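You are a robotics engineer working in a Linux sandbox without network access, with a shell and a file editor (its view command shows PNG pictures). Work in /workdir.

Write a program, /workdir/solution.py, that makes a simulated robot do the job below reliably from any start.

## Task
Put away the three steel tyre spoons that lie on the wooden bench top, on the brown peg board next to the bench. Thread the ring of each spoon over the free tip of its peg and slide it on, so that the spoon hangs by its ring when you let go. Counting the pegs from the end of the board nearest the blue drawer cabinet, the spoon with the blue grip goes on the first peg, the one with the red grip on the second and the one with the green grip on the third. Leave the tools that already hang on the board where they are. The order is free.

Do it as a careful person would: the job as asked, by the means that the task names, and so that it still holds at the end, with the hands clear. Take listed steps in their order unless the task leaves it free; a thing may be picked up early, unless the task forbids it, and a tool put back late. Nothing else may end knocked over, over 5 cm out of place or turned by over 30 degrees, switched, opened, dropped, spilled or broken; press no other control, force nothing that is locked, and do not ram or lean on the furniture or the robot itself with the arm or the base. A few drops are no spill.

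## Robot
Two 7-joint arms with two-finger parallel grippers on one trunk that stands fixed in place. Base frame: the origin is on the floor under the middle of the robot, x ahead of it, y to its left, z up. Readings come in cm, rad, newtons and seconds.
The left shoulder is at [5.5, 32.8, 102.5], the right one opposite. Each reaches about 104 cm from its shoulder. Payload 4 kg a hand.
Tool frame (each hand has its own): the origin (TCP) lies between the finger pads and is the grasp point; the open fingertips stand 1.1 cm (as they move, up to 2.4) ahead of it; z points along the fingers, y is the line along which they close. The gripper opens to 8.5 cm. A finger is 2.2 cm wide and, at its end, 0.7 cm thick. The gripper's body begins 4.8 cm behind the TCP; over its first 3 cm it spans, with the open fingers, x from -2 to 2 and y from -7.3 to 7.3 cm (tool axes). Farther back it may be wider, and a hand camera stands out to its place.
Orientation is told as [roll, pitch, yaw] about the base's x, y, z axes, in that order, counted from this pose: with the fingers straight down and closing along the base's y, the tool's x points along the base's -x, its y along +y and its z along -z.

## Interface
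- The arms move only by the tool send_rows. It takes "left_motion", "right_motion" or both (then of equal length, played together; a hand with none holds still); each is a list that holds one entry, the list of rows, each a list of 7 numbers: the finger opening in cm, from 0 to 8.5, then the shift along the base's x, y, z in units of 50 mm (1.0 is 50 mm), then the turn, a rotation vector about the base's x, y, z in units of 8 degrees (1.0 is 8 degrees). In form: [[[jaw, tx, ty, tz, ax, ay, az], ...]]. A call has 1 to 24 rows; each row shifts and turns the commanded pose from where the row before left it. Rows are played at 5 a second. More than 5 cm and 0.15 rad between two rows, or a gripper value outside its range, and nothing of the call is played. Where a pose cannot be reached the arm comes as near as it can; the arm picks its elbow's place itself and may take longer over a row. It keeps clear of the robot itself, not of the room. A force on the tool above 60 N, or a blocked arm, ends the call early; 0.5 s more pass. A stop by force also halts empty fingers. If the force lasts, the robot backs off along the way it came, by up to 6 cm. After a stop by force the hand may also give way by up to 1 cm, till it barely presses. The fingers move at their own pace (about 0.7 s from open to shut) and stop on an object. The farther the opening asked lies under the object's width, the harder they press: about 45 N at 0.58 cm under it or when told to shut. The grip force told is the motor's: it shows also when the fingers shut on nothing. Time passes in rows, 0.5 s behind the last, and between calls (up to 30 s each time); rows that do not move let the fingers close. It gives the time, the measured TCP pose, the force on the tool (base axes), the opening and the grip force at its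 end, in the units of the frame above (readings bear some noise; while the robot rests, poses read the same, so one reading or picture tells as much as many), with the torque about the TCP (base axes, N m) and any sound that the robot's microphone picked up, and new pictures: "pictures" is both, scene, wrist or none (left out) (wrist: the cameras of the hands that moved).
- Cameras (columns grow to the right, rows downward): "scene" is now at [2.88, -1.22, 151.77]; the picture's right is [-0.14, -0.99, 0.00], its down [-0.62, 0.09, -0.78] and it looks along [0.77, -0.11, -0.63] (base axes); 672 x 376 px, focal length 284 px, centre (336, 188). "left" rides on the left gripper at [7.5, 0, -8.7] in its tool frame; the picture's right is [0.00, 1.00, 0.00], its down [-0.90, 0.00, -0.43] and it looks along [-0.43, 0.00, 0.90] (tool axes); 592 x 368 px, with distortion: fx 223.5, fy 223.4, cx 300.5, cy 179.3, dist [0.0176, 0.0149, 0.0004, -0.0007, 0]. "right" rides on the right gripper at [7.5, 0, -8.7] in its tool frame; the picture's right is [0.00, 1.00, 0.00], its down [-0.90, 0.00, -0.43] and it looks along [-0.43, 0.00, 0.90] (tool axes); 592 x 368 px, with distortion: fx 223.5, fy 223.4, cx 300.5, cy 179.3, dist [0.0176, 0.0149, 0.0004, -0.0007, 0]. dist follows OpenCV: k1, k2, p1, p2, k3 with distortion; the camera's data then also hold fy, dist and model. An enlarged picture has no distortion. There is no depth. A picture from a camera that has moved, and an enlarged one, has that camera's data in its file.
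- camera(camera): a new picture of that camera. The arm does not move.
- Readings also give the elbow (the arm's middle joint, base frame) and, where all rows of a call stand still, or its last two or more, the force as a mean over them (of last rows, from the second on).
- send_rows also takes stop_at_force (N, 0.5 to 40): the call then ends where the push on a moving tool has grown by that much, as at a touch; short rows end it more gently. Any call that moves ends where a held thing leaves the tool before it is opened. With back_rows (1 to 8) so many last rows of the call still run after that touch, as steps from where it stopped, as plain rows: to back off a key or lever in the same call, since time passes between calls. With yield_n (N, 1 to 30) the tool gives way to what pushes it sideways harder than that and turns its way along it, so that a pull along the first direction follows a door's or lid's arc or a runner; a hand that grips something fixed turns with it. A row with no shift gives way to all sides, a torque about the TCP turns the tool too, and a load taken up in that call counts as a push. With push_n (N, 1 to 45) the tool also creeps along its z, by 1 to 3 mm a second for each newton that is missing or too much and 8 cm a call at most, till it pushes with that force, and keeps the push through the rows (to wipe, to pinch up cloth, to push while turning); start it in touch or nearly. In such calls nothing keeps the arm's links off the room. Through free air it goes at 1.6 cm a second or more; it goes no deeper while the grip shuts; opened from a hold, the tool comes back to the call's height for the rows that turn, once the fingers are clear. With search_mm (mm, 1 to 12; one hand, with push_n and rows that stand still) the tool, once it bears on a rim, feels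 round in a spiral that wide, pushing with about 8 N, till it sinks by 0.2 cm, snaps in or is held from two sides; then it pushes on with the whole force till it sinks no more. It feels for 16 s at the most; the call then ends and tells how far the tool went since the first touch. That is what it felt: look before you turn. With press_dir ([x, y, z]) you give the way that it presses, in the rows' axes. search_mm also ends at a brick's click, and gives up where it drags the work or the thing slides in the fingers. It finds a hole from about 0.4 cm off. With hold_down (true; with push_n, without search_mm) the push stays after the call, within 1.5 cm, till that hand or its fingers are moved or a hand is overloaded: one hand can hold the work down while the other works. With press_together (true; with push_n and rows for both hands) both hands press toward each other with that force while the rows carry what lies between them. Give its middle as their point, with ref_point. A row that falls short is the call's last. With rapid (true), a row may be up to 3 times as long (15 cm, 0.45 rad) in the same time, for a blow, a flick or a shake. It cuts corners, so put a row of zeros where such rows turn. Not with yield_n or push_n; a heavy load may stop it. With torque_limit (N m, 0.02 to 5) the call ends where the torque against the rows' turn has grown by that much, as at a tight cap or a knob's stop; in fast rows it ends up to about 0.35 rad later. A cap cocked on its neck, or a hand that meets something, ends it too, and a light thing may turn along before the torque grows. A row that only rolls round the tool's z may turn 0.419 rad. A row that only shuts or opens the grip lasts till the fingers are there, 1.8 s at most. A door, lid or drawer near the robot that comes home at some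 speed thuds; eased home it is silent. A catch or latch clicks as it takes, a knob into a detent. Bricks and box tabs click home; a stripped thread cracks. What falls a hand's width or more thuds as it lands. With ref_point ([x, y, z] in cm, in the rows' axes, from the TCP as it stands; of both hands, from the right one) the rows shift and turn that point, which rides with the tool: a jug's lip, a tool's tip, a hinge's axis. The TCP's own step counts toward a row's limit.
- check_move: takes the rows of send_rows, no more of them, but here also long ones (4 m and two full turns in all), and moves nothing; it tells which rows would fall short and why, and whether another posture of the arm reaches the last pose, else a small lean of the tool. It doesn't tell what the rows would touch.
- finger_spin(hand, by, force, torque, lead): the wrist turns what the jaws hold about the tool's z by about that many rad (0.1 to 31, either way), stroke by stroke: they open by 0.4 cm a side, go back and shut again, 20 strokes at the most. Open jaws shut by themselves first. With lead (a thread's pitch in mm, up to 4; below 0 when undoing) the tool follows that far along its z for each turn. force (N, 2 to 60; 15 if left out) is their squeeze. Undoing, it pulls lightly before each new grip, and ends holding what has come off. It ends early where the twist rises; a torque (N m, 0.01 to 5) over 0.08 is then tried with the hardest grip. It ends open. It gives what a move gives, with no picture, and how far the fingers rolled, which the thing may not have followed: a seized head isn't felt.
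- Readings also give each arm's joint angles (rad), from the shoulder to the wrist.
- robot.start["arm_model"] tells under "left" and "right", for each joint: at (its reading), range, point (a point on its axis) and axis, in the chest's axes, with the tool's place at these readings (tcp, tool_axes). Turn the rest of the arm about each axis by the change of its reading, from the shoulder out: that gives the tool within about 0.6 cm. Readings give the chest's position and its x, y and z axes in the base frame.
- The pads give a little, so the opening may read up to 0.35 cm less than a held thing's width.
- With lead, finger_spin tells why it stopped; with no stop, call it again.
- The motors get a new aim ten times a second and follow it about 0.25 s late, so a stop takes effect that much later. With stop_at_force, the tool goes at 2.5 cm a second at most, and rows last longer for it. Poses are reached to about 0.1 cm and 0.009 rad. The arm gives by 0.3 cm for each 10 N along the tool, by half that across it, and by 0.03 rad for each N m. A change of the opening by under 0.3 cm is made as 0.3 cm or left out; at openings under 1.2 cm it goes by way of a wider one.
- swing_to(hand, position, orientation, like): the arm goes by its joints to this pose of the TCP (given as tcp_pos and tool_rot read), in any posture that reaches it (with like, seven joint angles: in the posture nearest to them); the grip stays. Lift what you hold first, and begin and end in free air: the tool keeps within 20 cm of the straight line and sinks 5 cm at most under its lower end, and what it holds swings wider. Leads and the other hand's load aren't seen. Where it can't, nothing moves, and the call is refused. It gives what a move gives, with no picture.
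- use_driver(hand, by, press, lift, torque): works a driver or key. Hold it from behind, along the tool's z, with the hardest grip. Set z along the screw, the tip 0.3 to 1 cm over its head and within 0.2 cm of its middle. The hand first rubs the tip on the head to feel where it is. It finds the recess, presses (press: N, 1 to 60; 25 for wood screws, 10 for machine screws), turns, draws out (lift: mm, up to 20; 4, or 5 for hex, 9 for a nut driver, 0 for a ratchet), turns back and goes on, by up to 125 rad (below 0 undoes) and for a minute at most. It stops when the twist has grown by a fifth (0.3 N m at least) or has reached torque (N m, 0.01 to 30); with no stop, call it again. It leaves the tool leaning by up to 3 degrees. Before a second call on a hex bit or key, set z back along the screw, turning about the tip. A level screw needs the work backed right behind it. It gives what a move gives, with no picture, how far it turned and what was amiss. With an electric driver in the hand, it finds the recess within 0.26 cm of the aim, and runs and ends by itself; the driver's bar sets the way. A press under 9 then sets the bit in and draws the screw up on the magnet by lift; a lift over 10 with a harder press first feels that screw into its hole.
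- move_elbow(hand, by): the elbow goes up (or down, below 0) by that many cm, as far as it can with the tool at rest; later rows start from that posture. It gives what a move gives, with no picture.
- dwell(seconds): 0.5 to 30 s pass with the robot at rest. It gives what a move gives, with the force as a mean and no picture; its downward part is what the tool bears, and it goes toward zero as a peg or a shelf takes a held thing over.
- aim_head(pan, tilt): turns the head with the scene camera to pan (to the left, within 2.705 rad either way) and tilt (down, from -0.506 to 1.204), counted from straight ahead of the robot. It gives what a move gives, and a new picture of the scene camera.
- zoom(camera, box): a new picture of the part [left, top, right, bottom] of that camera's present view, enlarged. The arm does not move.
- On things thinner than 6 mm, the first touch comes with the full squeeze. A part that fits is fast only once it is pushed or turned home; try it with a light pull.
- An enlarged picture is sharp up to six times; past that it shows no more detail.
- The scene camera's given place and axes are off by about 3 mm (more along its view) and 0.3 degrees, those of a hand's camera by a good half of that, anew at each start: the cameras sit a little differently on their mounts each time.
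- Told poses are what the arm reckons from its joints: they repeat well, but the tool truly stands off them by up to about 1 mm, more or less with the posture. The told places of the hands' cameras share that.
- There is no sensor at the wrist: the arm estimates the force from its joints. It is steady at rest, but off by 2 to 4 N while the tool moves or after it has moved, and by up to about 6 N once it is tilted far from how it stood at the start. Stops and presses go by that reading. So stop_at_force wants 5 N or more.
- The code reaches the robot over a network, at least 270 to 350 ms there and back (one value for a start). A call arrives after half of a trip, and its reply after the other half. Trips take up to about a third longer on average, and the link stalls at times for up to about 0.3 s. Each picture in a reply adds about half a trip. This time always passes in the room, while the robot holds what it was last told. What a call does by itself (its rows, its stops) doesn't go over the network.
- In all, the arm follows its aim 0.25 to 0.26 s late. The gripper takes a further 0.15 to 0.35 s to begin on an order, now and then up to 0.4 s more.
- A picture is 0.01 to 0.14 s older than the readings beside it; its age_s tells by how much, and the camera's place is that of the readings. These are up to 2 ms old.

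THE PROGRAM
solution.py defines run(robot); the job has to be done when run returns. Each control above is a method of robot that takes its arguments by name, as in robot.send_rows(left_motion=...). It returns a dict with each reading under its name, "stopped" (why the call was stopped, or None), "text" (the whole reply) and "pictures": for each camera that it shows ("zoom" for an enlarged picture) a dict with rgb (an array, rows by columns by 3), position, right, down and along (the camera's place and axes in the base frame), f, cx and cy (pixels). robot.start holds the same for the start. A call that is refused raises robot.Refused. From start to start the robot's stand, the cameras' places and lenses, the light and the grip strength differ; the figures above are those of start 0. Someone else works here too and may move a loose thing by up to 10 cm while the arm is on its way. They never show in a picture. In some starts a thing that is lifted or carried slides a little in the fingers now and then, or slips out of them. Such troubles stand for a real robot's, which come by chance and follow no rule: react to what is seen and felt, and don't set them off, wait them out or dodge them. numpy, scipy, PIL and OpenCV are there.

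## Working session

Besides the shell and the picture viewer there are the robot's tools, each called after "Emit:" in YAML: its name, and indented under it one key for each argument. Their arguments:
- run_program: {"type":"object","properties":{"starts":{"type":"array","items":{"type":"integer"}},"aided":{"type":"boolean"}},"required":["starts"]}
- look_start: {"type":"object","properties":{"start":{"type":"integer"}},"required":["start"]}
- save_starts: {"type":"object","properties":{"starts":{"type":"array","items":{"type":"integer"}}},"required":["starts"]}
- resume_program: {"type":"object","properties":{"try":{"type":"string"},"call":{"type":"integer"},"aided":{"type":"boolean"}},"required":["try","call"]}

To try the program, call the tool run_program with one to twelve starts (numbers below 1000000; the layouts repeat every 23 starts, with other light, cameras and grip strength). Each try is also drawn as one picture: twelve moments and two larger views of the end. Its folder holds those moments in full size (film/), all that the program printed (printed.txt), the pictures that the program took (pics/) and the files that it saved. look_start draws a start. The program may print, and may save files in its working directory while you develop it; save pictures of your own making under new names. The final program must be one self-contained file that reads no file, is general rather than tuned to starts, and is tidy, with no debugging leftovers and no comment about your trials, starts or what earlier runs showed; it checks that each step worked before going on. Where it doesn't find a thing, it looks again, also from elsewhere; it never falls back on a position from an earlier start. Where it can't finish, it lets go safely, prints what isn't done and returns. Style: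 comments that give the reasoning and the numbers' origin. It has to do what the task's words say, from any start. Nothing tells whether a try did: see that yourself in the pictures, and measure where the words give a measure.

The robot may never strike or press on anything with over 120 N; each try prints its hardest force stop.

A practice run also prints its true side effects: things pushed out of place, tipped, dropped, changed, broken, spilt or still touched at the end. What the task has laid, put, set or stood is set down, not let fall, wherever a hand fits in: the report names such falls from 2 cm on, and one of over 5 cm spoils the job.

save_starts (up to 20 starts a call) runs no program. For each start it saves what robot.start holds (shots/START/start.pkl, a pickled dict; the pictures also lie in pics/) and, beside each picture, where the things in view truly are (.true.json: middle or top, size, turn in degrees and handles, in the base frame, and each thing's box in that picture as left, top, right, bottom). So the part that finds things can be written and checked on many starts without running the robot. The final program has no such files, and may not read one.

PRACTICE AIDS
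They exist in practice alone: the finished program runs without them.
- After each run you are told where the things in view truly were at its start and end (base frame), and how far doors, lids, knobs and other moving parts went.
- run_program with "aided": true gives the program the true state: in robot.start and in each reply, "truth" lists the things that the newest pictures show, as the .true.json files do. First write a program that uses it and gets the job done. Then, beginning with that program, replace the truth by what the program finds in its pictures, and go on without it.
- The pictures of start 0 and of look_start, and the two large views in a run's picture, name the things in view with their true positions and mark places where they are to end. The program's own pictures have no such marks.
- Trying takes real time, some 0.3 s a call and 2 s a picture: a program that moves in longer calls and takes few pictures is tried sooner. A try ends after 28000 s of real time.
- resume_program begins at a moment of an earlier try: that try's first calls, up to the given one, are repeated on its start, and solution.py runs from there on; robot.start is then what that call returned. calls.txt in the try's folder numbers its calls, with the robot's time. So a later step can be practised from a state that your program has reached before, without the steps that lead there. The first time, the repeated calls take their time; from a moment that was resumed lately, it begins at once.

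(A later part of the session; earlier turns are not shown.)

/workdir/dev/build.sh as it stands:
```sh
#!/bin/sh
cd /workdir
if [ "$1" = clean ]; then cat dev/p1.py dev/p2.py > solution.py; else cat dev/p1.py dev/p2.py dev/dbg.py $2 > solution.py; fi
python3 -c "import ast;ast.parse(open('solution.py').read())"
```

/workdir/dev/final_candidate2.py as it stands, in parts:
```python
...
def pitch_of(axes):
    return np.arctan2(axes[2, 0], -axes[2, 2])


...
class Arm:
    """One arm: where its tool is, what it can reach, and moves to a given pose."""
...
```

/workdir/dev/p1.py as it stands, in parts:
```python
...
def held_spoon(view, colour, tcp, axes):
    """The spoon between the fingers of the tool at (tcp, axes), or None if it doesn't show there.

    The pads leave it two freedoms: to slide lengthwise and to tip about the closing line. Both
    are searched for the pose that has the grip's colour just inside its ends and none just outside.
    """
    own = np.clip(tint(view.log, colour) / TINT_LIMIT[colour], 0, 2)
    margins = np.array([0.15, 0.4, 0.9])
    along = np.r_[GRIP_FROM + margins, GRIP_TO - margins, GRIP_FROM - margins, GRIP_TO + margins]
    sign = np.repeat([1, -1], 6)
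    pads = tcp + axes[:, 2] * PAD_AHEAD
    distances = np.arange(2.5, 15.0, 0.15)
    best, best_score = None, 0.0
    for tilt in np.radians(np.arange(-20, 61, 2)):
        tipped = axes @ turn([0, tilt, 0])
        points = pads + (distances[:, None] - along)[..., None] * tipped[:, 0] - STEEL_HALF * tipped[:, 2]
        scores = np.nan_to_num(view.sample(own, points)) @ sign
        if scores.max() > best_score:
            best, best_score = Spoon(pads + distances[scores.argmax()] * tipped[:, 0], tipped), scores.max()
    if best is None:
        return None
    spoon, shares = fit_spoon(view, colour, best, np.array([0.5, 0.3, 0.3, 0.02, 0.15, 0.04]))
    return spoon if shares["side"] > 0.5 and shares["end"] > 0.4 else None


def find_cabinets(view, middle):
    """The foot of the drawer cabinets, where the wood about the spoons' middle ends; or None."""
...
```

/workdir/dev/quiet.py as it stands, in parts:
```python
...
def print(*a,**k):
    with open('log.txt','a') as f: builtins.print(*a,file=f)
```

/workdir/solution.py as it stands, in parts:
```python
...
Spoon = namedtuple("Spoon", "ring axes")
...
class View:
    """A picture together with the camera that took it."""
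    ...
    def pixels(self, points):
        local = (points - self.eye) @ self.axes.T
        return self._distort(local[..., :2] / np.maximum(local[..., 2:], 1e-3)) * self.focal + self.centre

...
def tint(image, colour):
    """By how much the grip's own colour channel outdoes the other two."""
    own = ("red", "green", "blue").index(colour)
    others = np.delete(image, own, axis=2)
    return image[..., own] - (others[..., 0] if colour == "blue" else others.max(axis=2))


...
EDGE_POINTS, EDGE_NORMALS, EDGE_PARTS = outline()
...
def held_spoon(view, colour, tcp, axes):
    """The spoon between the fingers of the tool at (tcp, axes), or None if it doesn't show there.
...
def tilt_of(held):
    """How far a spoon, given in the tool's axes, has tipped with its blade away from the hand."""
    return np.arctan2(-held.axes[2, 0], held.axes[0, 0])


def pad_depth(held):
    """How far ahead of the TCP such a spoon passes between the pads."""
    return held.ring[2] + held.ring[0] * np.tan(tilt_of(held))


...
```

View /tmp/last.png

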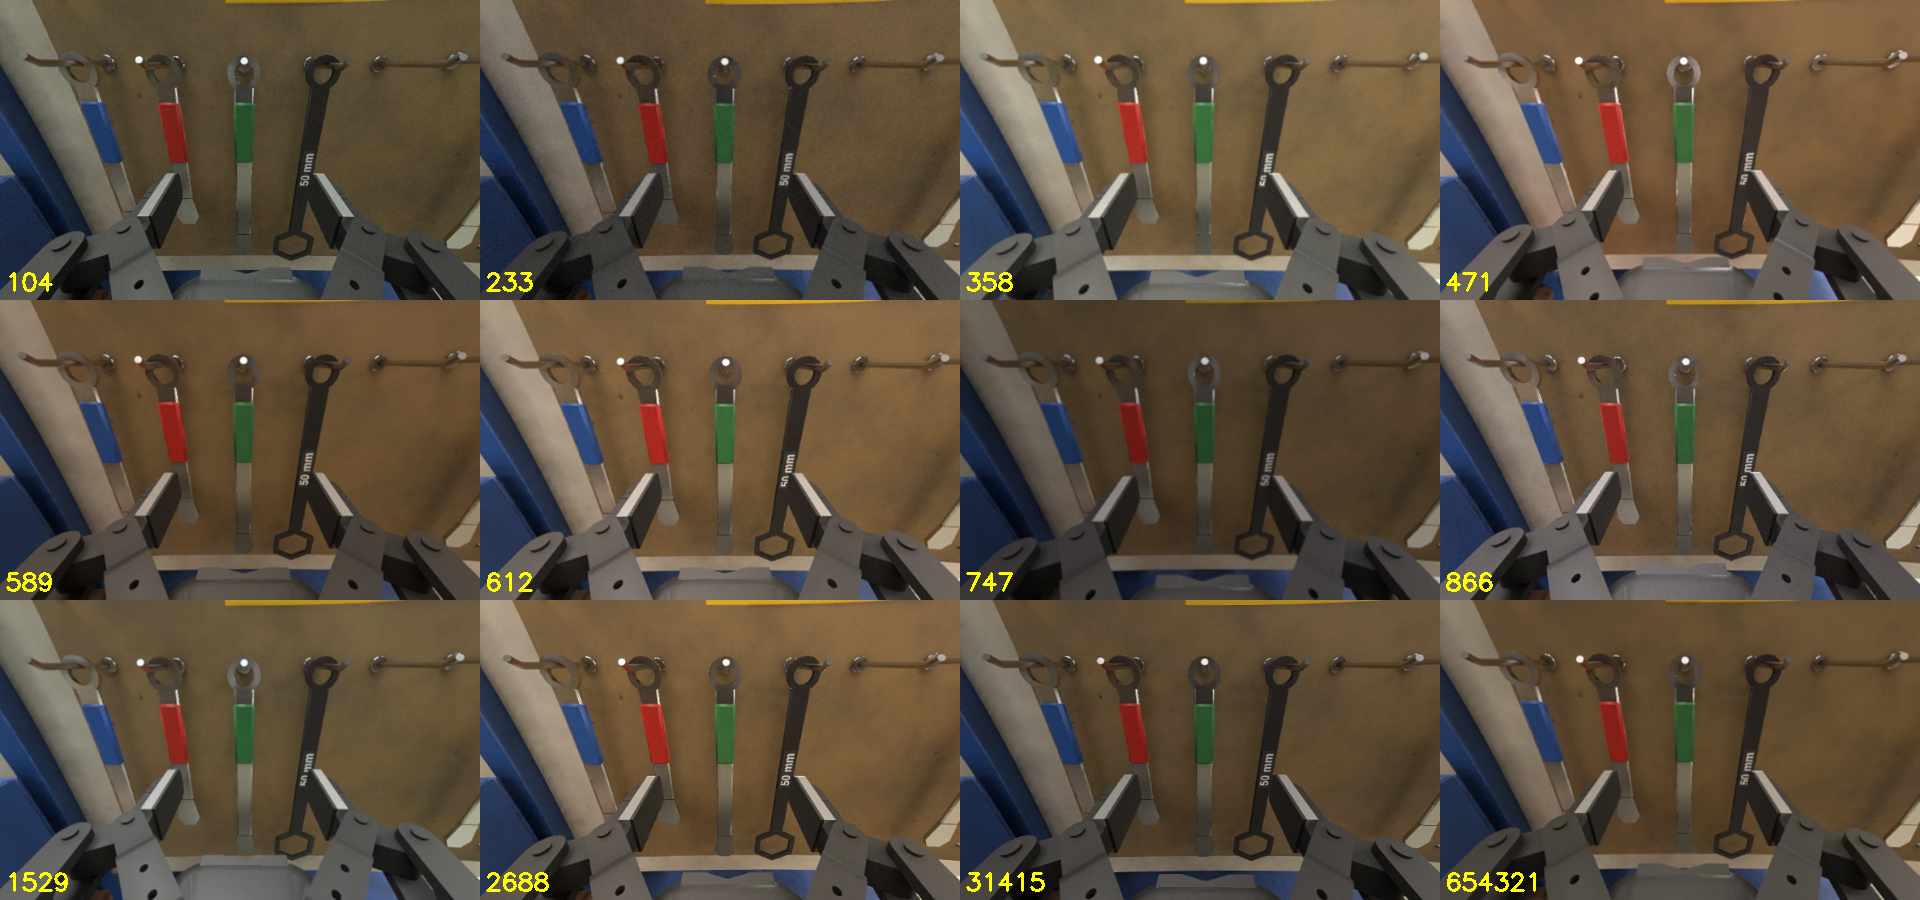

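```bash
cd /workdir && python3 - <<'EOF'
import cv2, numpy as np
d='runs/027_start1529/pics/'
ims=[]
for n in ('119_right','121_right','123_right','125_right','126_right','132_right'):
    im=cv2.imread(d+n+'.png'); cv2.putText(im,n,(5,20),0,0.6,(0,255,255),2); ims.append(im)
cv2.imwrite('/tmp/a.png',np.vstack([np.hstack(ims[:3]),np.hstack(ims[3:])]))
EOF
```

```text
(no output)
```

View /tmp/a.png

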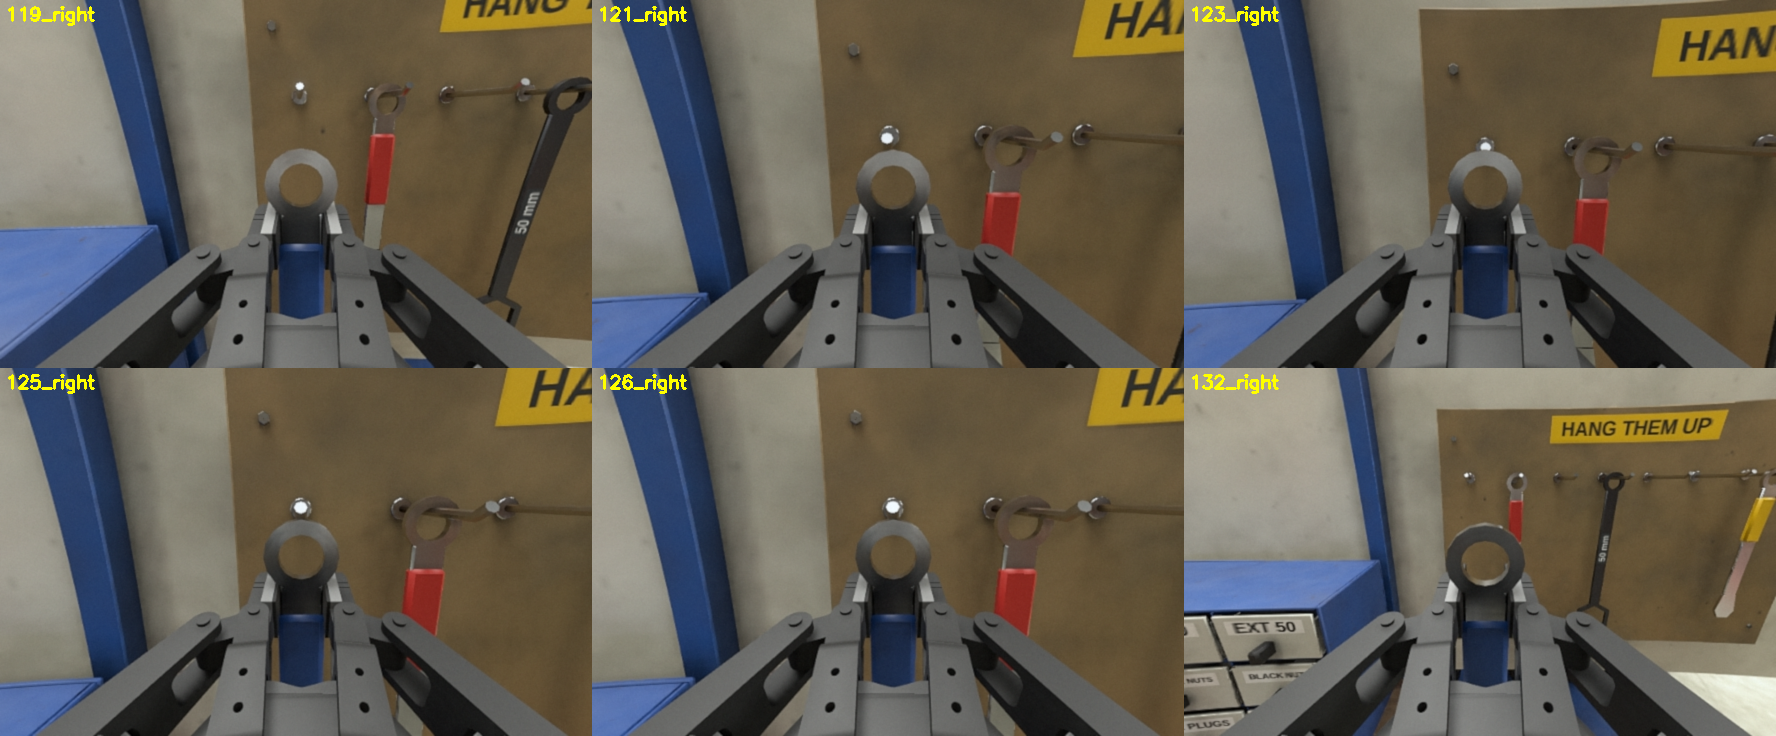

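```bash
cd /workdir && cat runs/027_start1529/pics/119_right.json | head -c 700; echo; cat > dev/t6.py <<'EOF'
import sys,json,cv2,numpy as np
sys.path.insert(0,'/workdir')
import solution as S
np.set_printoptions(precision=2,suppress=True)
CAM=np.array([[0,1,0],[-0.9026,0,-0.4305],[-0.4305,0,0.9026]])   # rows: right, down, along in tool axes
def load(p):
    j=json.load(open(p[:-4]+'.json')); j['rgb']=cv2.imread(p)[...,::-1].copy(); v=S.View(j)
    axes=v.axes.T@CAM; u,_,w=np.linalg.svd(axes); axes=u@w
    return v, v.eye-axes@[7.5,0,-8.7], axes
if __name__=='__main__':
    fit=S.fit_spoon; last={}
    def f(view,colour,guess,leeway):
        r=fit(view,colour,guess,leeway); last.update(g=guess,r=r); return r
    S.fit_spoon=f
    ims=[]
    for n in (115,119,121,123,125,132):
        p=f'runs/027_start1529/pics/{n}_right.png'; v,tcp,axes=load(p)
        sp=S.held_spoon(v,'blue',tcp,axes); s,sh=last['r']
        H=lambda s:S.Spoon((s.ring-tcp)@axes,axes.T@s.axes)
        print(n,sp is not None,'guess',H(last['g']).ring,round(np.degrees(S.tilt_of(H(last['g'])))),'fit',H(s).ring,round(np.degrees(S.tilt_of(H(s)))),'depth %.2f'%S.pad_depth(H(s)),{k:round(float(x),2) for k,x in sh.items()})
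        im=cv2.imread(p)
        for q in v.pixels(s.ring+S.EDGE_POINTS@s.axes.T): cv2.circle(im,tuple(int(round(x)) for x in q),1,(0,255,255),-1)
        t=np.clip(S.tint(v.log,'blue')/0.28*127,0,255).astype(np.uint8)
        ims.append(np.vstack([im[:,170:430],np.dstack([t]*3)[:,170:430]]))
    cv2.imwrite('/tmp/a.png',np.hstack(ims))
EOF
python3 dev/t6.py
```

```text
{"position": [58.28, -36.82, 137.14], "right": [-0.0113, -0.9999, -0.0024], "down": [-0.318, 0.0059, -0.948], "along": [0.948, -0.0099, -0.3181], "f": 223.5, "cx": 300.5, "cy": 179.3, "fy": 223.4, "dist": [0.0176, 0.0149, 0.0004, -0.0007, 0], "model": "radial", "age_s": 0.02}
115 True guess [7.97 0.   0.78] 8 fit [7.66 0.01 2.51] 1 depth 2.64 {'side': 0.62, 'end': 1.0, 'ring': 1.0}
119 True guess [ 3.09 -0.    2.12] -4 fit [ 5.18 -0.09  2.15] -12 depth 1.08 {'side': 0.58, 'end': 0.5, 'ring': 0.2}
121 True guess [ 3.09 -0.    2.12] -4 fit [4.31 0.03 1.63] -5 depth 1.23 {'side': 0.54, 'end': 1.0, 'ring': 0.17}
123 False guess [3.09 0.   2.12] -4 fit [4.51 0.05 1.37] -5 depth 1.01 {'side': 0.5, 'end': 1.0, 'ring': 0.14}
125 True guess [3.38 0.   2.26] -6 fit [4.43 0.04 1.31] -4 depth 1.01 {'side': 0.67, 'end': 1.0, 'ring': 0.11}
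132 False guess [  8.19   0.   -10.25] 56 fit [  7.97   0.37 -10.32] 59 depth 3.07 {'side': 0.33, 'end': 0.31, 'ring': 0.0}Traceback (most recent call last):
  File "/workdir/dev/t6.py", line 22, in <module>
    for q in v.pixels(s.ring+S.EDGE_POINTS@s.axes.T): cv2.circle(im,tuple(int(round(x)) for x in q),1,(0,255,255),-1)
                                                      ~~~~~~~~~~^^^^^^^^^^^^^^^^^^^^^^^^^^^^^^^^^^^^^^^^^^^^^^^^^^^^^
cv2.error: OpenCV(4.12.0) :-1: error: (-5:Bad argument) in function 'circle'
> Overload resolution failed:
>  - Can't parse 'center'. Sequence item with index 0 has a wrong type
>  - Can't parse 'center'. Sequence item with index 0 has a wrong type
```

View /tmp/a.png

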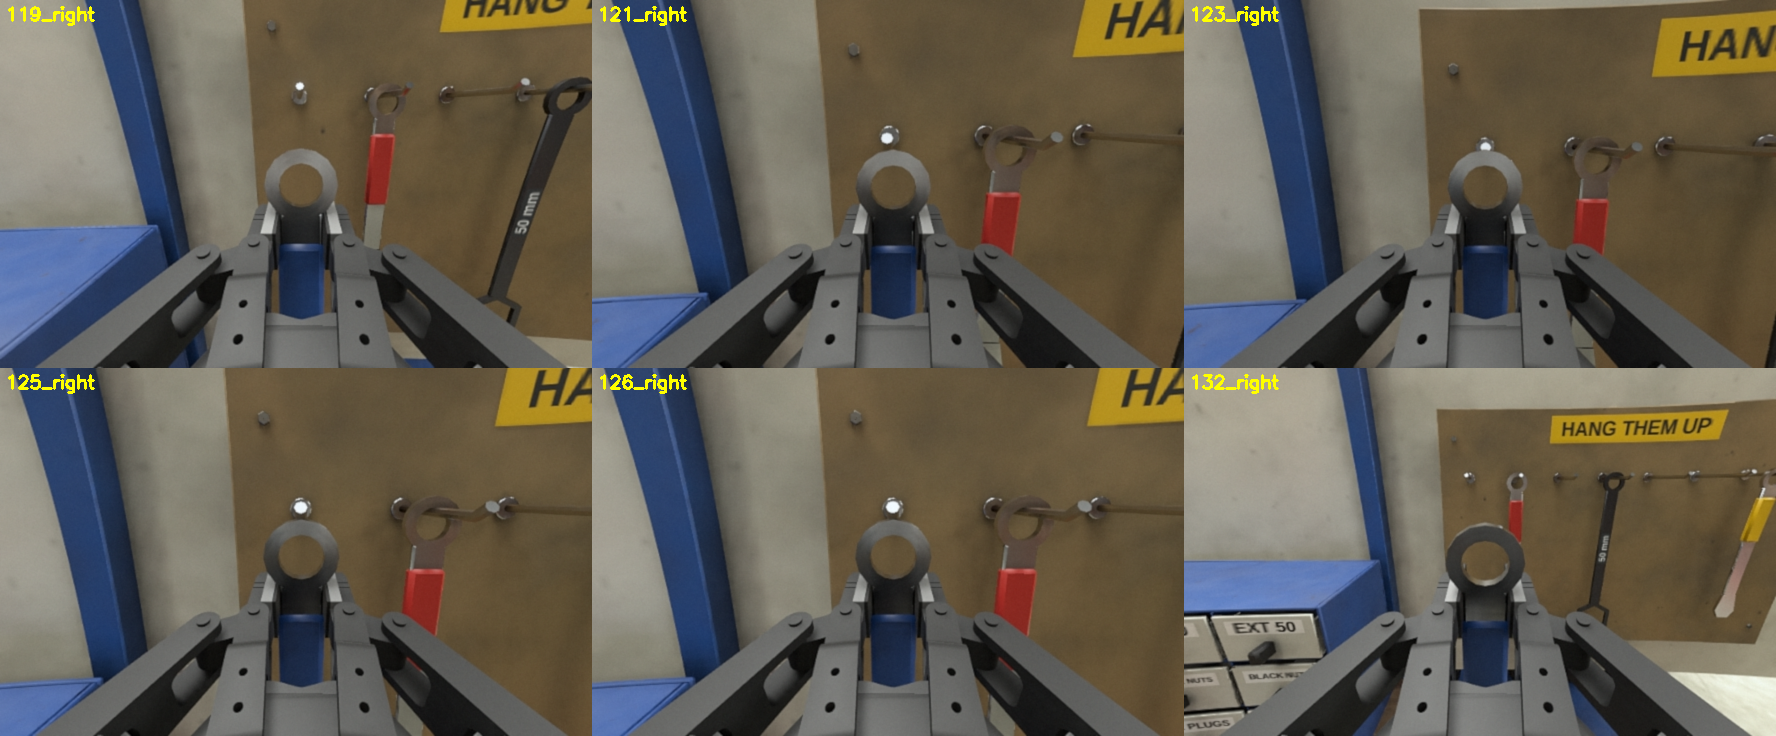

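```bash
cd /workdir && ls runs/020_start40/*.pkl | wc -l; nproc; cat > dev/t7.py <<'EOF'
import sys,glob,pickle,numpy as np
sys.path.insert(0,'/workdir/dev'); sys.path.insert(0,'/workdir')
from t6 import *
from multiprocessing import Pool
fit=S.fit_spoon; last={}
def f(view,colour,guess,leeway):
    r=fit(view,colour,guess,leeway); last.update(g=guess,r=r); return r
S.fit_spoon=f
def one(p):
    w=None
    if p.endswith('pkl'):
        R=pickle.load(open(p,'rb'))
        if 'right' not in R['pictures'] or R['right_grip_force']<5: return []
        v=S.View(R['pictures']['right']); tcp=np.array(R['right_tcp_pos']); w=R['right_opening']
        axes=S.Rotation.from_euler('xyz',R['right_tool_rot']).as_matrix()@S.Arm.ZERO_AXES
    else: v,tcp,axes=load(p)
    if S.pitch_of(axes)<1.0: return []
    out=[]
    for c in S.PEG_OF:
        last.clear(); S.held_spoon(v,c,tcp,axes)
        if not last: continue
        s,sh=last['r']; h=S.Spoon((s.ring-tcp)@axes,axes.T@s.axes)
        if sh['side']>0.5 and sh['end']>0.4: out.append((p,c,h.ring,np.degrees(S.tilt_of(h)),S.pad_depth(h),sh,w))
    return out
if __name__=='__main__':
    fs=sorted(glob.glob('runs/027*/pics/*_right.png')+[p for r in ('015','017','019','020') for p in glob.glob(f'runs/{r}*/*.pkl')])
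    with Pool(4) as P: res=sum(P.map(one,fs,8),[])
    pickle.dump(res,open('/tmp/res.pkl','wb'))
    r=np.array([x[5]['ring'] for x in res]); print(len(res),np.histogram(r,np.arange(0,1.11,0.1))[0])
    for x in sorted(res,key=lambda x:x[5]['ring'])[:45]: print(x[0][5:],x[1],x[2],round(x[3]),round(x[4],2),{k:round(float(y),2) for k,y in x[5].items()},x[6])
EOF
OMP_NUM_THREADS=1 python3 dev/t7.py
```

```text
51
2
644 [  8   4   2   3   1   2   0   0  38 299 287]
020_start57/052.pkl blue [ 9.73  0.   -4.08] 55 9.69 {'side': 0.83, 'end': 0.69, 'ring': 0.0} 2.4
020_start57/055.pkl blue [10.65 -0.06 -4.7 ] 51 8.28 {'side': 0.62, 'end': 0.62, 'ring': 0.0} 2.4
020_start91/052.pkl green [ 9.98  0.01 -4.47] 58 11.42 {'side': 0.67, 'end': 0.62, 'ring': 0.0} 2.4
020_start91/055.pkl blue [11.43  0.32 -2.82] 44 8.4 {'side': 0.58, 'end': 0.69, 'ring': 0.0} 2.4
027_start31415/pics/159_right.png blue [11.79 -0.27 -2.33] 38 6.75 {'side': 0.54, 'end': 0.44, 'ring': 0.0} None
027_start31415/pics/226_right.png blue [11.27  0.07 -2.96] 29 3.34 {'side': 0.62, 'end': 0.5, 'ring': 0.0} None
027_start612/pics/177_right.png blue [11.72  0.03  0.66] 7 2.19 {'side': 0.75, 'end': 0.5, 'ring': 0.0} None
027_start866/pics/248_right.png blue [12.23 -0.02  1.36] 4 2.3 {'side': 0.75, 'end': 0.5, 'ring': 0.0} None
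027_start1529/pics/125_right.png blue [4.43 0.04 1.31] -4 1.01 {'side': 0.67, 'end': 1.0, 'ring': 0.11} None
027_start1529/pics/121_right.png blue [4.31 0.03 1.63] -5 1.23 {'side': 0.54, 'end': 1.0, 'ring': 0.17} None
027_start1529/pics/126_right.png blue [ 4.61 -0.06  1.01] -3 0.78 {'side': 0.67, 'end': 0.94, 'ring': 0.17} None
027_start1529/pics/127_right.png blue [ 4.57 -0.07  1.05] -3 0.82 {'side': 0.71, 'end': 0.94, 'ring': 0.17} None
027_start1529/pics/119_right.png blue [ 5.18 -0.09  2.15] -12 1.08 {'side': 0.58, 'end': 0.5, 'ring': 0.2} None
027_start471/pics/138_right.png blue [10.4   0.01  2.04] -1 1.84 {'side': 0.83, 'end': 0.44, 'ring': 0.29} None
015_start4/307.pkl blue [7.68 0.13 1.34] 0 1.32 {'side': 0.67, 'end': 0.44, 'ring': 0.34} 2.42
015_start3/153.pkl green [ 3.39 -0.02  3.07] -17 2.01 {'side': 0.75, 'end': 0.62, 'ring': 0.37} 2.35
017_start8/175.pkl red [ 5.78  0.18 -2.12] 41 2.91 {'side': 0.62, 'end': 0.62, 'ring': 0.37} 2.32
015_start3/154.pkl green [ 3.38 -0.23  3.18] -18 2.07 {'side': 0.71, 'end': 0.62, 'ring': 0.46} 2.35
015_start3/216.pkl green [ 3.2  -0.08  3.23] -19 2.15 {'side': 0.75, 'end': 0.62, 'ring': 0.51} 2.35
015_start3/156.pkl green [ 3.37 -0.14  3.16] -18 2.07 {'side': 0.75, 'end': 0.69, 'ring': 0.6} 2.35
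015_start13/133.pkl blue [ 7.78 -0.26  2.27] -2 2.0 {'side': 0.79, 'end': 1.0, 'ring': 0.83} 2.41
015_start4/092.pkl red [7.48 0.08 1.98] -1 1.85 {'side': 0.75, 'end': 1.0, 'ring': 0.83} 2.42
015_start12/089.pkl blue [ 8.25 -0.28  2.06] -1 1.94 {'side': 0.79, 'end': 1.0, 'ring': 0.84} 2.4
015_start3/261.pkl green [ 8.14 -0.07  1.71] 2 1.94 {'side': 0.83, 'end': 1.0, 'ring': 0.84} 2.4
019_start17/153.pkl blue [ 8.1  -0.32  2.18] -3 1.74 {'side': 0.83, 'end': 1.0, 'ring': 0.85} 2.41
027_start358/pics/097_right.png blue [ 8.18 -0.25  2.08] -1 1.88 {'side': 0.79, 'end': 1.0, 'ring': 0.85} None
015_start4/161.pkl blue [7.72 0.12 1.95] -3 1.6 {'side': 0.88, 'end': 1.0, 'ring': 0.86} 2.42
015_start4/304.pkl green [7.65 0.11 1.75] 0 1.75 {'side': 0.75, 'end': 1.0, 'ring': 0.86} 2.42
015_start8/131.pkl green [ 7.15 -0.16  1.63] 4 2.17 {'side': 0.79, 'end': 1.0, 'ring': 0.86} 2.4
017_start11/125.pkl blue [ 8.11 -0.1   2.51] -4 2.01 {'side': 0.83, 'end': 1.0, 'ring': 0.86} 2.39
017_start13/055.pkl red [ 7.78 -0.24  2.21] -2 1.99 {'side': 0.83, 'end': 1.0, 'ring': 0.86} 2.41
017_start13/184.pkl blue [ 7.77 -0.24  2.28] -3 1.81 {'side': 0.79, 'end': 1.0, 'ring': 0.86} 2.41
017_start13/297.pkl green [ 7.76 -0.23  2.11] -1 1.97 {'side': 0.75, 'end': 1.0, 'ring': 0.86} 2.41
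017_start16/070.pkl red [6.69 0.02 2.14] -2 1.92 {'side': 0.92, 'end': 1.0, 'ring': 0.86} 2.4
017_start18/070.pkl red [ 7.68 -0.25  1.99] 0 2.03 {'side': 0.75, 'end': 1.0, 'ring': 0.86} 2.39
020_start57/055.pkl red [ 7.02 -0.08  2.55] -1 2.39 {'side': 0.83, 'end': 1.0, 'ring': 0.86} 2.4
027_start612/pics/177_right.png green [7.03 0.   1.99] -1 1.87 {'side': 0.92, 'end': 1.0, 'ring': 0.86} None
019_start17/092.pkl blue [ 8.04 -0.34  0.1 ] 12 1.88 {'side': 0.71, 'end': 1.0, 'ring': 0.87} 2.41
019_start17/093.pkl blue [ 8.05 -0.35  0.12] 12 1.9 {'side': 0.71, 'end': 1.0, 'ring': 0.87} 2.41
015_start11/158.pkl green [ 8.24 -0.16  2.16] 0 2.21 {'side': 0.79, 'end': 1.0, 'ring': 0.88} 2.39
015_start12/124.pkl green [ 8.26 -0.3   1.9 ] 0 1.94 {'side': 0.75, 'end': 1.0, 'ring': 0.88} 2.4
020_start41/182.pkl green [8.22 0.02 1.43] 3 1.86 {'side': 0.83, 'end': 1.0, 'ring': 0.88} 2.4
027_start747/pics/097_right.png red [ 8.26 -0.07  1.99] -1 1.8 {'side': 0.75, 'end': 1.0, 'ring': 0.88} None
027_start747/pics/169_right.png green [ 8.3  -0.08  1.71] 0 1.73 {'side': 0.75, 'end': 1.0, 'ring': 0.88} None
015_start11/084.pkl red [ 8.07 -0.13  2.46] -1 2.29 {'side': 0.75, 'end': 1.0, 'ring': 0.89} 2.39
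```

```bash
cd /workdir && cp dev/p1.py dev/p1_v7.py && cp dev/p2.py dev/p2_v7.py && python3 - <<'EOF'
s=open('dev/p1.py').read()
a='''    return spoon if shares["side"] > 0.5 and shares["end"] > 0.4 else None


def find_cabinets'''
b='''    # The ring has to fit too: the palm's edge across a grip that has slid down looks like the grip's end.
    return spoon if min(shares.values()) > 0.5 else None


def find_cabinets'''
assert s.count(a)==1
open('dev/p1.py','w').write(s.replace(a,b))
import pickle,numpy as np
res=pickle.load(open('/tmp/res.pkl','rb')); g=[x for x in res if x[5]['ring']>0.7]
print({k:np.round(np.sort([x[5][k] for x in g])[:8],2) for k in ('side','end')}, np.round(np.sort([x[2][0] for x in g])[[0,1,2,-3,-2,-1]],2))
EOF
printf '\nHOLDS_TO_HANG = (9.6,)\n' > dev/x8.py; dev/build.sh dbg dev/x8.py
```

```text
{'side': array([0.54, 0.54, 0.54, 0.54, 0.54, 0.54, 0.58, 0.58]), 'end': array([0.5 , 0.5 , 0.56, 0.56, 0.62, 0.62, 0.69, 0.75])} [2.1  2.13 2.2  8.97 8.98 8.99]
```

Emit:
run_program:
  starts: [104,1529]

```text
start 104: the program ran to its end; ended at 270 s after 132 calls; force stops 0; side effects: none; picture: runs/028_start104/film.png
truly, at the start (base frame, cm): kart tyre spoon middle [33.0, -3.1, 86.5], turned 0.0 degrees; third peg top [80.9, -59.1, 138.3], turned -90.0 degrees; kart tyre spoon middle [40.9, 17.0, 86.5], turned 90.0 degrees; second peg top [80.9, -50.5, 138.3], turned -90.0 degrees; kart tyre spoon middle [48.6, -8.0, 86.5], turned 90.0 degrees; first peg top [80.9, -41.9, 138.3], turned -90.0 degrees; shop rag middle [40.8, 35.2, 86.1], its own corners [[50.7, 24.8, 86.1], [51.3, 44.5, 86.1], [31.4, 45.2, 86.1], [30.8, 25.5, 86.1]], 100% lying open; black valve cap drawer middle [75.3, 40.0, 114.5], slid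 to 0.0 (shut 0.0, open 14.0); green valve cap drawer middle [75.3, 26.5, 114.5], slid to 0.0 (shut 0.0, open 14.0); seventy millimetre extension drawer middle [75.3, 40.0, 106.0], slid to -0.0 (shut 0.0, open 14.0); snap-in stem drawer middle [75.3, 26.5, 106.0], slid to 0.0 (shut 0.0, open 14.0); chrome bolt drawer middle [75.3, 40.0, 97.5], slid to 0.0 (shut 0.0, open 14.0); black bolt drawer middle [75.3, 26.5, 97.5], slid to 0.0 (shut 0.0, open 14.0); fifty millimetre extension drawer middle [75.3, -14.0, 114.5], slid to 0.0 (shut 0.0, open 14.0); silver valve cap drawer middle [75.3, 13.0, 114.5], slid to 0.0 (shut 0.0, open 14.0); black nut drawer middle [75.3, -14.0, 106.0], slid to 0.0 (shut 0.0, open 14.0)
truly, at the end (base frame, cm): kart tyre spoon middle [81.2, -59.1, 123.4], turned 90.0 degrees; third peg top [80.9, -59.1, 138.3], turned -90.0 degrees; kart tyre spoon middle [81.2, -50.5, 127.1], turned 90.0 degrees; second peg top [80.9, -50.5, 138.3], turned -90.0 degrees; kart tyre spoon middle [81.2, -41.9, 125.9], turned 90.0 degrees; first peg top [80.9, -41.9, 138.3], turned -90.0 degrees; shop rag middle [40.8, 35.2, 86.1], its own corners [[50.7, 24.8, 86.1], [51.3, 44.5, 86.1], [31.4, 45.2, 86.1], [30.8, 25.5, 86.1]], 100% lying open; hub ring middle [38.0, 74.7, 86.5], turned -90.0 degrees; fifty millimetre extension drawer middle [75.3, -14.0, 114.5], slid to 0.0 (shut 0.0, open 14.0); hub nut spanner middle [81.5, -67.7, 122.3], turned -90.0 degrees; black nut drawer middle [75.3, -14.0, 106.0], slid to 0.0 (shut 0.0, open 14.0)
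truly, parts that move: black valve cap drawer slides from 0 (shut) to 140 (open) mm: 0 at the start, 0 to 0 on the way, 0 at the end; green valve cap drawer slides from 0 (shut) to 140 (open) mm: 0 at the start, 0 to 0 on the way, 0 at the end; seventy millimetre extension drawer slides from 0 (shut) to 140 (open) mm: -0 at the start, -0 to -0 on the way, -0 at the end; snap-in stem drawer slides from 0 (shut) to 140 (open) mm: 0 at the start, 0 to 0 on the way, 0 at the end; chrome bolt drawer slides from 0 (shut) to 140 (open) mm: 0 at the start, 0 to 0 on the way, 0 at the end; black bolt drawer slides from 0 (shut) to 140 (open) mm: 0 at the start, 0 to 0 on the way, 0 at the end; fifty millimetre extension drawer slides from 0 (shut) to 140 (open) mm: 0 at the start, 0 to 0 on the way, 0 at the end; silver valve cap drawer slides from 0 (shut) to 140 (open) mm: 0 at the start, 0 to 0 on the way, 0 at the end
The blue spoon hangs on peg 1.
The red spoon hangs on peg 2.
The green spoon hangs on peg 3.

start 1529: the program ran to its end; ended at 308 s after 148 calls; force stops 0; side effects: none; picture: runs/028_start1529/film.png
truly, at the start (base frame, cm): kart tyre spoon middle [33.0, 1.9, 86.5], turned 0.0 degrees; third peg top [80.9, -54.1, 138.3], turned -90.0 degrees; kart tyre spoon middle [40.9, 22.0, 86.5], turned 90.0 degrees; second peg top [80.9, -45.5, 138.3], turned -90.0 degrees; kart tyre spoon middle [48.6, -3.0, 86.5], turned 90.0 degrees; first peg top [80.9, -36.9, 138.3], turned -90.0 degrees; shop rag middle [40.8, 40.2, 86.1], its own corners [[50.7, 29.8, 86.1], [51.3, 49.5, 86.1], [31.4, 50.2, 86.1], [30.8, 30.5, 86.1]], 100% lying open; green valve cap drawer middle [75.3, 31.5, 114.5], slid to 0.0 (shut 0.0, open 14.0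); snap-in stem drawer middle [75.3, 31.5, 106.0], slid to 0.0 (shut 0.0, open 14.0); black valve cap drawer middle [75.3, 45.0, 114.5], slid to 0.0 (shut 0.0, open 14.0); seventy millimetre extension drawer middle [75.3, 45.0, 106.0], slid to -0.0 (shut 0.0, open 14.0); black bolt drawer middle [75.3, 31.5, 97.5], slid to 0.0 (shut 0.0, open 14.0); silver valve cap drawer middle [75.3, 18.0, 114.5], slid to 0.0 (shut 0.0, open 14.0); clamp-in stem drawer middle [75.3, 18.0, 106.0], slid to 0.0 (shut 0.0, open 14.0); chrome bolt drawer middle [75.3, 45.0, 97.5], slid to 0.0 (shut 0.0, open 14.0); spare stud drawer middle [75.3, 18.0, 97.5], slid to 0.0 (shut 0.0, open 14.0)
truly, at the end (base frame, cm): kart tyre spoon middle [80.9, -54.1, 123.4], turned 89.0 degrees; third peg top [80.9, -54.1, 138.3], turned -90.0 degrees; kart tyre spoon middle [81.2, -45.5, 127.1], turned 90.0 degrees; second peg top [80.9, -45.5, 138.3], turned -90.0 degrees; kart tyre spoon middle [81.3, -36.9, 125.9], turned 89.0 degrees; first peg top [80.9, -36.9, 138.3], turned -90.0 degrees; shop rag middle [40.8, 40.2, 86.1], its own corners [[50.7, 29.8, 86.1], [51.3, 49.5, 86.1], [31.4, 50.2, 86.1], [30.8, 30.5, 86.1]], 100% lying open; hub nut spanner middle [81.5, -62.7, 122.3], turned -90.0 degrees; hub ring middle [38.0, 79.7, 86.5], turned -90.0 degrees; fifty millimetre extension drawer middle [75.3, -9.0, 114.5], slid to -0.0 (shut 0.0, open 14.0)
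truly, parts that move: green valve cap drawer slides from 0 (shut) to 140 (open) mm: 0 at the start, 0 to 0 on the way, 0 at the end; snap-in stem drawer slides from 0 (shut) to 140 (open) mm: 0 at the start, 0 to 0 on the way, 0 at the end; black valve cap drawer slides from 0 (shut) to 140 (open) mm: 0 at the start, 0 to 0 on the way, 0 at the end; seventy millimetre extension drawer slides from 0 (shut) to 140 (open) mm: -0 at the start, -0 to -0 on the way, -0 at the end; black bolt drawer slides from 0 (shut) to 140 (open) mm: 0 at the start, 0 to 0 on the way, 0 at the end; silver valve cap drawer slides from 0 (shut) to 140 (open) mm: 0 at the start, 0 to 0 on the way, 0 at the end; clamp-in stem drawer slides from 0 (shut) to 140 (open) mm: 0 at the start, 0 to 0 on the way, 0 at the end; chrome bolt drawer slides from 0 (shut) to 140 (open) mm: 0 at the start, 0 to 0 on the way, 0 at the end
green spoon: a move was stopped (stopped in row 11 (right hand): the held thing left the tool; the commanded pose is now the measured one)
The blue spoon hangs on peg 1.
The red spoon hangs on peg 2.
The green spoon hangs on peg 3.
```

```bash
cd /workdir && python3 - <<'EOF'
s=open('dev/p1.py').read()
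a='''    return spoon if min(shares.values()) > 0.5 else None
'''
b='''    return spoon if shares["end"] > 0.4 and min(shares["side"], shares["ring"]) > 0.5 else None
'''
assert s.count(a)==1
open('dev/p1.py','w').write(s.replace(a,b))
EOF
dev/build.sh clean && cp solution.py dev/final_candidate3.py && md5sum solution.py && awk 'length>120' solution.py | wc -l && diff dev/final_candidate2.py solution.py; python3 - <<'EOF'
import sys; sys.path.insert(0,'dev')
from t6 import *
for n in (115,119,121,123,125,126,127):
    v,tcp,axes=load(f'runs/027_start1529/pics/{n}_right.png'); print(n, S.held_spoon(v,'blue',tcp,axes) is not None, end='; ')
EOF
```

```text
053494c8687e96fb4a17b7ebb806d91a  solution.py
0
368c368,369
<     return spoon if shares["side"] > 0.5 and shares["end"] > 0.4 else None
---
>     # The ring has to fit too: the palm's edge across a grip that has slid down looks like the grip's end.
>     return spoon if shares["end"] > 0.4 and min(shares["side"], shares["ring"]) > 0.5 else None
115 True; 119 False; 121 False; 123 False; 125 False; 126 False; 127 False; 
```

Emit:
run_program:
  starts: [150,305,4242,5555,6810,8123,19999,27182,40404,123456,500001,987654]

```text
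start 150: the program ran to its end; ended at 76 s after 51 calls; force stops 0; side effects: none; picture: runs/029_start150/film.png
truly, at the start (base frame, cm): kart tyre spoon middle [33.0, -3.1, 86.5], turned 0.0 degrees; third peg top [80.9, -59.1, 138.3], turned -90.0 degrees; kart tyre spoon middle [40.9, 17.0, 86.5], turned 90.0 degrees; second peg top [80.9, -50.5, 138.3], turned -90.0 degrees; kart tyre spoon middle [48.6, -8.0, 86.5], turned 90.0 degrees; first peg top [80.9, -41.9, 138.3], turned -90.0 degrees; shop rag middle [40.8, 35.2, 86.1], its own corners [[50.7, 24.8, 86.1], [51.3, 44.5, 86.1], [31.4, 45.2, 86.1], [30.8, 25.5, 86.1]], 100% lying open; black valve cap drawer middle [75.3, 40.0, 114.5], slid to 0.0 (shut 0.0, open 14.0); green valve cap drawer middle [75.3, 26.5, 114.5], slid to 0.0 (shut 0.0, open 14.0); seventy millimetre extension drawer middle [75.3, 40.0, 106.0], slid to 0.0 (shut 0.0, open 14.0); snap-in stem drawer middle [75.3, 26.5, 106.0], slid to 0.0 (shut 0.0, open 14.0); chrome bolt drawer middle [75.3, 40.0, 97.5], slid to 0.0 (shut 0.0, open 14.0); black bolt drawer middle [75.3, 26.5, 97.5], slid to 0.0 (shut 0.0, open 14.0); fifty millimetre extension drawer middle [75.3, -14.0, 114.5], slid to -0.0 (shut 0.0, open 14.0); silver valve cap drawer middle [75.3, 13.0, 114.5], slid to 0.0 (shut 0.0, open 14.0); black nut drawer middle [75.3, -14.0, 106.0], slid to 0.0 (shut 0.0, open 14.0)
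truly, at the end (base frame, cm): kart tyre spoon middle [33.0, -3.1, 86.5], turned 0.0 degrees; third peg top [80.9, -59.1, 138.3], turned -90.0 degrees; kart tyre spoon middle [40.9, 17.0, 86.5], turned 90.0 degrees; second peg top [80.9, -50.5, 138.3], turned -90.0 degrees; kart tyre spoon middle [48.6, -8.0, 86.5], turned 90.0 degrees; first peg top [80.9, -41.9, 138.3], turned -90.0 degrees; fifty millimetre extension drawer middle [75.3, -14.0, 114.5], slid to -0.0 (shut 0.0, open 14.0); black nut drawer middle [75.3, -14.0, 106.0], slid to 0.0 (shut 0.0, open 14.0); shop rag middle [40.8, 35.2, 86.1], its own corners [[50.7, 24.8, 86.1], [51.3, 44.5, 86.1], [31.4, 45.2, 86.1], [30.8, 25.5, 86.1]], 100% lying open; thirty millimetre extension drawer middle [75.3, -0.5, 114.5], slid to 0.0 (shut 0.0, open 14.0); hub ring middle [38.0, 74.7, 86.5], turned -90.0 degrees; air coupler drawer middle [75.3, -14.0, 97.5], slid to 0.0 (shut 0.0, open 14.0); chrome nut drawer middle [75.3, -0.5, 106.0], slid to 0.0 (shut 0.0, open 14.0); hub nut spanner middle [81.5, -67.7, 122.3], turned -90.0 degrees
truly, parts that move: black valve cap drawer slides from 0 (shut) to 140 (open) mm: 0 at the start, 0 to 0 on the way, 0 at the end; green valve cap drawer slides from 0 (shut) to 140 (open) mm: 0 at the start, 0 to 0 on the way, 0 at the end; seventy millimetre extension drawer slides from 0 (shut) to 140 (open) mm: 0 at the start, 0 to 0 on the way, 0 at the end; snap-in stem drawer slides from 0 (shut) to 140 (open) mm: 0 at the start, 0 to 0 on the way, 0 at the end; chrome bolt drawer slides from 0 (shut) to 140 (open) mm: 0 at the start, 0 to 0 on the way, 0 at the end; black bolt drawer slides from 0 (shut) to 140 (open) mm: 0 at the start, 0 to 0 on the way, 0 at the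 end; fifty millimetre extension drawer slides from 0 (shut) to 140 (open) mm: -0 at the start, -0 to -0 on the way, -0 at the end; silver valve cap drawer slides from 0 (shut) to 140 (open) mm: 0 at the start, 0 to 0 on the way, 0 at the end
Giving up: the first three pegs of the board were not found
Not done: the blue spoon is not on its peg.
Not done: the red spoon is not on its peg.
Not done: the green spoon is not on its peg.

start 305: the program ran to its end; ended at 408 s after 189 calls; force stops 0; side effects: none; picture: runs/029_start305/film.png
truly, at the start (base frame, cm): kart tyre spoon middle [33.0, -3.1, 86.5], turned 0.0 degrees; kart tyre spoon middle [40.9, 17.0, 86.5], turned 90.0 degrees; second peg top [80.9, -50.5, 138.3], turned -90.0 degrees; kart tyre spoon middle [48.6, -8.0, 86.5], turned 90.0 degrees; first peg top [80.9, -41.9, 138.3], turned -90.0 degrees; shop rag middle [40.8, 35.2, 86.1], its own corners [[50.7, 24.8, 86.1], [51.3, 44.5, 86.1], [31.4, 45.2, 86.1], [30.8, 25.5, 86.1]], 100% lying open; black valve cap drawer middle [75.3, 40.0, 114.5], slid to 0.0 (shut 0.0, open 14.0); green valve cap drawer middle [75.3, 26.5, 114.5], slid to 0.0 (shut 0.0, open 14.0); seventy millimetre extension drawer middle [75.3, 40.0, 106.0], slid to -0.0 (shut 0.0, open 14.0); snap-in stem drawer middle [75.3, 26.5, 106.0], slid to 0.0 (shut 0.0, open 14.0); chrome bolt drawer middle [75.3, 40.0, 97.5], slid to 0.0 (shut 0.0, open 14.0); black bolt drawer middle [75.3, 26.5, 97.5], slid to 0.0 (shut 0.0, open 14.0); fifty millimetre extension drawer middle [75.3, -14.0, 114.5], slid to -0.0 (shut 0.0, open 14.0); silver valve cap drawer middle [75.3, 13.0, 114.5], slid to 0.0 (shut 0.0, open 14.0); black nut drawer middle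 [75.3, -14.0, 106.0], slid to 0.0 (shut 0.0, open 14.0); clamp-in stem drawer middle [75.3, 13.0, 106.0], slid to 0.0 (shut 0.0, open 14.0)
truly, at the end (base frame, cm): kart tyre spoon middle [81.0, -59.1, 123.4], turned 90.0 degrees; third peg top [80.9, -59.1, 138.3], turned -90.0 degrees; kart tyre spoon middle [81.1, -50.5, 127.1], turned 90.0 degrees; second peg top [80.9, -50.5, 138.3], turned -90.0 degrees; kart tyre spoon middle [81.1, -41.9, 125.9], turned 90.0 degrees; first peg top [80.9, -41.9, 138.3], turned -90.0 degrees; shop rag middle [40.8, 35.2, 86.1], its own corners [[50.7, 24.8, 86.1], [51.3, 44.5, 86.1], [31.4, 45.2, 86.1], [30.8, 25.5, 86.1]], 100% lying open; hub ring middle [38.0, 74.7, 86.5], turned -90.0 degrees; fifty millimetre extension drawer middle [75.3, -14.0, 114.5], slid to -0.0 (shut 0.0, open 14.0); hub nut spanner middle [81.5, -67.7, 122.3], turned -90.0 degrees; black nut drawer middle [75.3, -14.0, 106.0], slid to 0.0 (shut 0.0, open 14.0)
truly, parts that move: black valve cap drawer slides from 0 (shut) to 140 (open) mm: 0 at the start, 0 to 0 on the way, 0 at the end; green valve cap drawer slides from 0 (shut) to 140 (open) mm: 0 at the start, 0 to 0 on the way, 0 at the end; seventy millimetre extension drawer slides from 0 (shut) to 140 (open) mm: -0 at the start, -0 to -0 on the way, -0 at the end; snap-in stem drawer slides from 0 (shut) to 140 (open) mm: 0 at the start, 0 to 0 on the way, 0 at the end; chrome bolt drawer slides from 0 (shut) to 140 (open) mm: 0 at the start, 0 to 0 on the way, 0 at the end; black bolt drawer slides from 0 (shut) to 140 (open) mm: 0 at the start, 0 to 0 on the way, 0 at the end; fifty millimetre extension drawer slides from 0 (shut) to 140 (open) mm: -0 at the start, -0 to -0 on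 the way, -0 at the end; silver valve cap drawer slides from 0 (shut) to 140 (open) mm: 0 at the start, 0 to 0 on the way, 0 at the end
blue spoon: its grip no longer shows between the pads
green spoon: its grip no longer shows between the pads
The blue spoon hangs on peg 1.
The red spoon hangs on peg 2.
The green spoon hangs on peg 3.

start 4242: the program ran to its end; ended at 289 s after 139 calls; force stops 0; side effects: none; picture: runs/029_start4242/film.png
truly, at the start (base frame, cm): kart tyre spoon middle [28.0, 1.9, 86.5], turned 0.0 degrees; third peg top [75.9, -54.1, 138.3], turned -90.0 degrees; kart tyre spoon middle [35.9, 22.0, 86.5], turned 90.0 degrees; second peg top [75.9, -45.5, 138.3], turned -90.0 degrees; kart tyre spoon middle [43.6, -3.0, 86.5], turned 90.0 degrees; first peg top [75.9, -36.9, 138.3], turned -90.0 degrees; shop rag middle [35.8, 40.2, 86.1], its own corners [[45.7, 29.8, 86.1], [46.3, 49.5, 86.1], [26.4, 50.2, 86.1], [25.8, 30.5, 86.1]], 100% lying open; green valve cap drawer middle [70.3, 31.5, 114.5], slid to 0.0 (shut 0.0, open 14.0); snap-in stem drawer middle [70.3, 31.5, 106.0], slid to 0.0 (shut 0.0, open 14.0); black valve cap drawer middle [70.3, 45.0, 114.5], slid to 0.0 (shut 0.0, open 14.0); seventy millimetre extension drawer middle [70.3, 45.0, 106.0], slid to -0.0 (shut 0.0, open 14.0); wheel bolt middle [69.8, 32.2, 97.8], turned -104.0 degrees; black bolt drawer middle [70.3, 31.5, 97.5], slid to 0.0 (shut 0.0, open 14.0); silver valve cap drawer middle [70.3, 18.0, 114.5], slid to 0.0 (shut 0.0, open 14.0); clamp-in stem drawer middle [70.3, 18.0, 106.0], slid to 0.0 (shut 0.0, open 14.0); wheel bolt middle [69.8, 45.4, 97.8], turned -90.0 degrees
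truly, at the end (base frame, cm): kart tyre spoon middle [76.3, -54.1, 123.4], turned 90.0 degrees; third peg top [75.9, -54.1, 138.3], turned -90.0 degrees; kart tyre spoon middle [76.3, -45.5, 127.1], turned 90.0 degrees; second peg top [75.9, -45.5, 138.3], turned -90.0 degrees; kart tyre spoon middle [76.2, -36.9, 125.9], turned 90.0 degrees; first peg top [75.9, -36.9, 138.3], turned -90.0 degrees; shop rag middle [35.8, 40.2, 86.1], its own corners [[45.7, 29.8, 86.1], [46.3, 49.5, 86.1], [26.4, 50.2, 86.1], [25.8, 30.5, 86.1]], 100% lying open; hub nut spanner middle [76.5, -62.7, 122.3], turned -90.0 degrees; hub ring middle [33.0, 79.7, 86.5], turned -90.0 degrees; fifty millimetre extension drawer middle [70.3, -9.0, 114.5], slid to -0.0 (shut 0.0, open 14.0); black valve cap drawer middle [70.3, 45.0, 114.5], slid to 0.0 (shut 0.0, open 14.0)
truly, parts that move: green valve cap drawer slides from 0 (shut) to 140 (open) mm: 0 at the start, 0 to 0 on the way, 0 at the end; snap-in stem drawer slides from 0 (shut) to 140 (open) mm: 0 at the start, 0 to 0 on the way, 0 at the end; black valve cap drawer slides from 0 (shut) to 140 (open) mm: 0 at the start, 0 to 0 on the way, 0 at the end; seventy millimetre extension drawer slides from 0 (shut) to 140 (open) mm: -0 at the start, -0 to -0 on the way, -0 at the end; black bolt drawer slides from 0 (shut) to 140 (open) mm: 0 at the start, 0 to 0 on the way, 0 at the end; silver valve cap drawer slides from 0 (shut) to 140 (open) mm: 0 at the start, 0 to 0 on the way, 0 at the end; clamp-in stem drawer slides from 0 (shut) to 140 (open) mm: 0 at the start, 0 to 0 on the way, 0 at the end; fifty millimetre extension drawer slides from 0 (shut) to 140 (open) mm: -0 at the start, -0 to -0 on the way, -0 at the end
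blue spoon: it no longer lies where it did
The blue spoon hangs on peg 1.
The red spoon hangs on peg 2.
The green spoon hangs on peg 3.

start 5555: the program ran to its end; ended at 270 s after 130 calls; force stops 0; side effects: none; picture: runs/029_start5555/film.png
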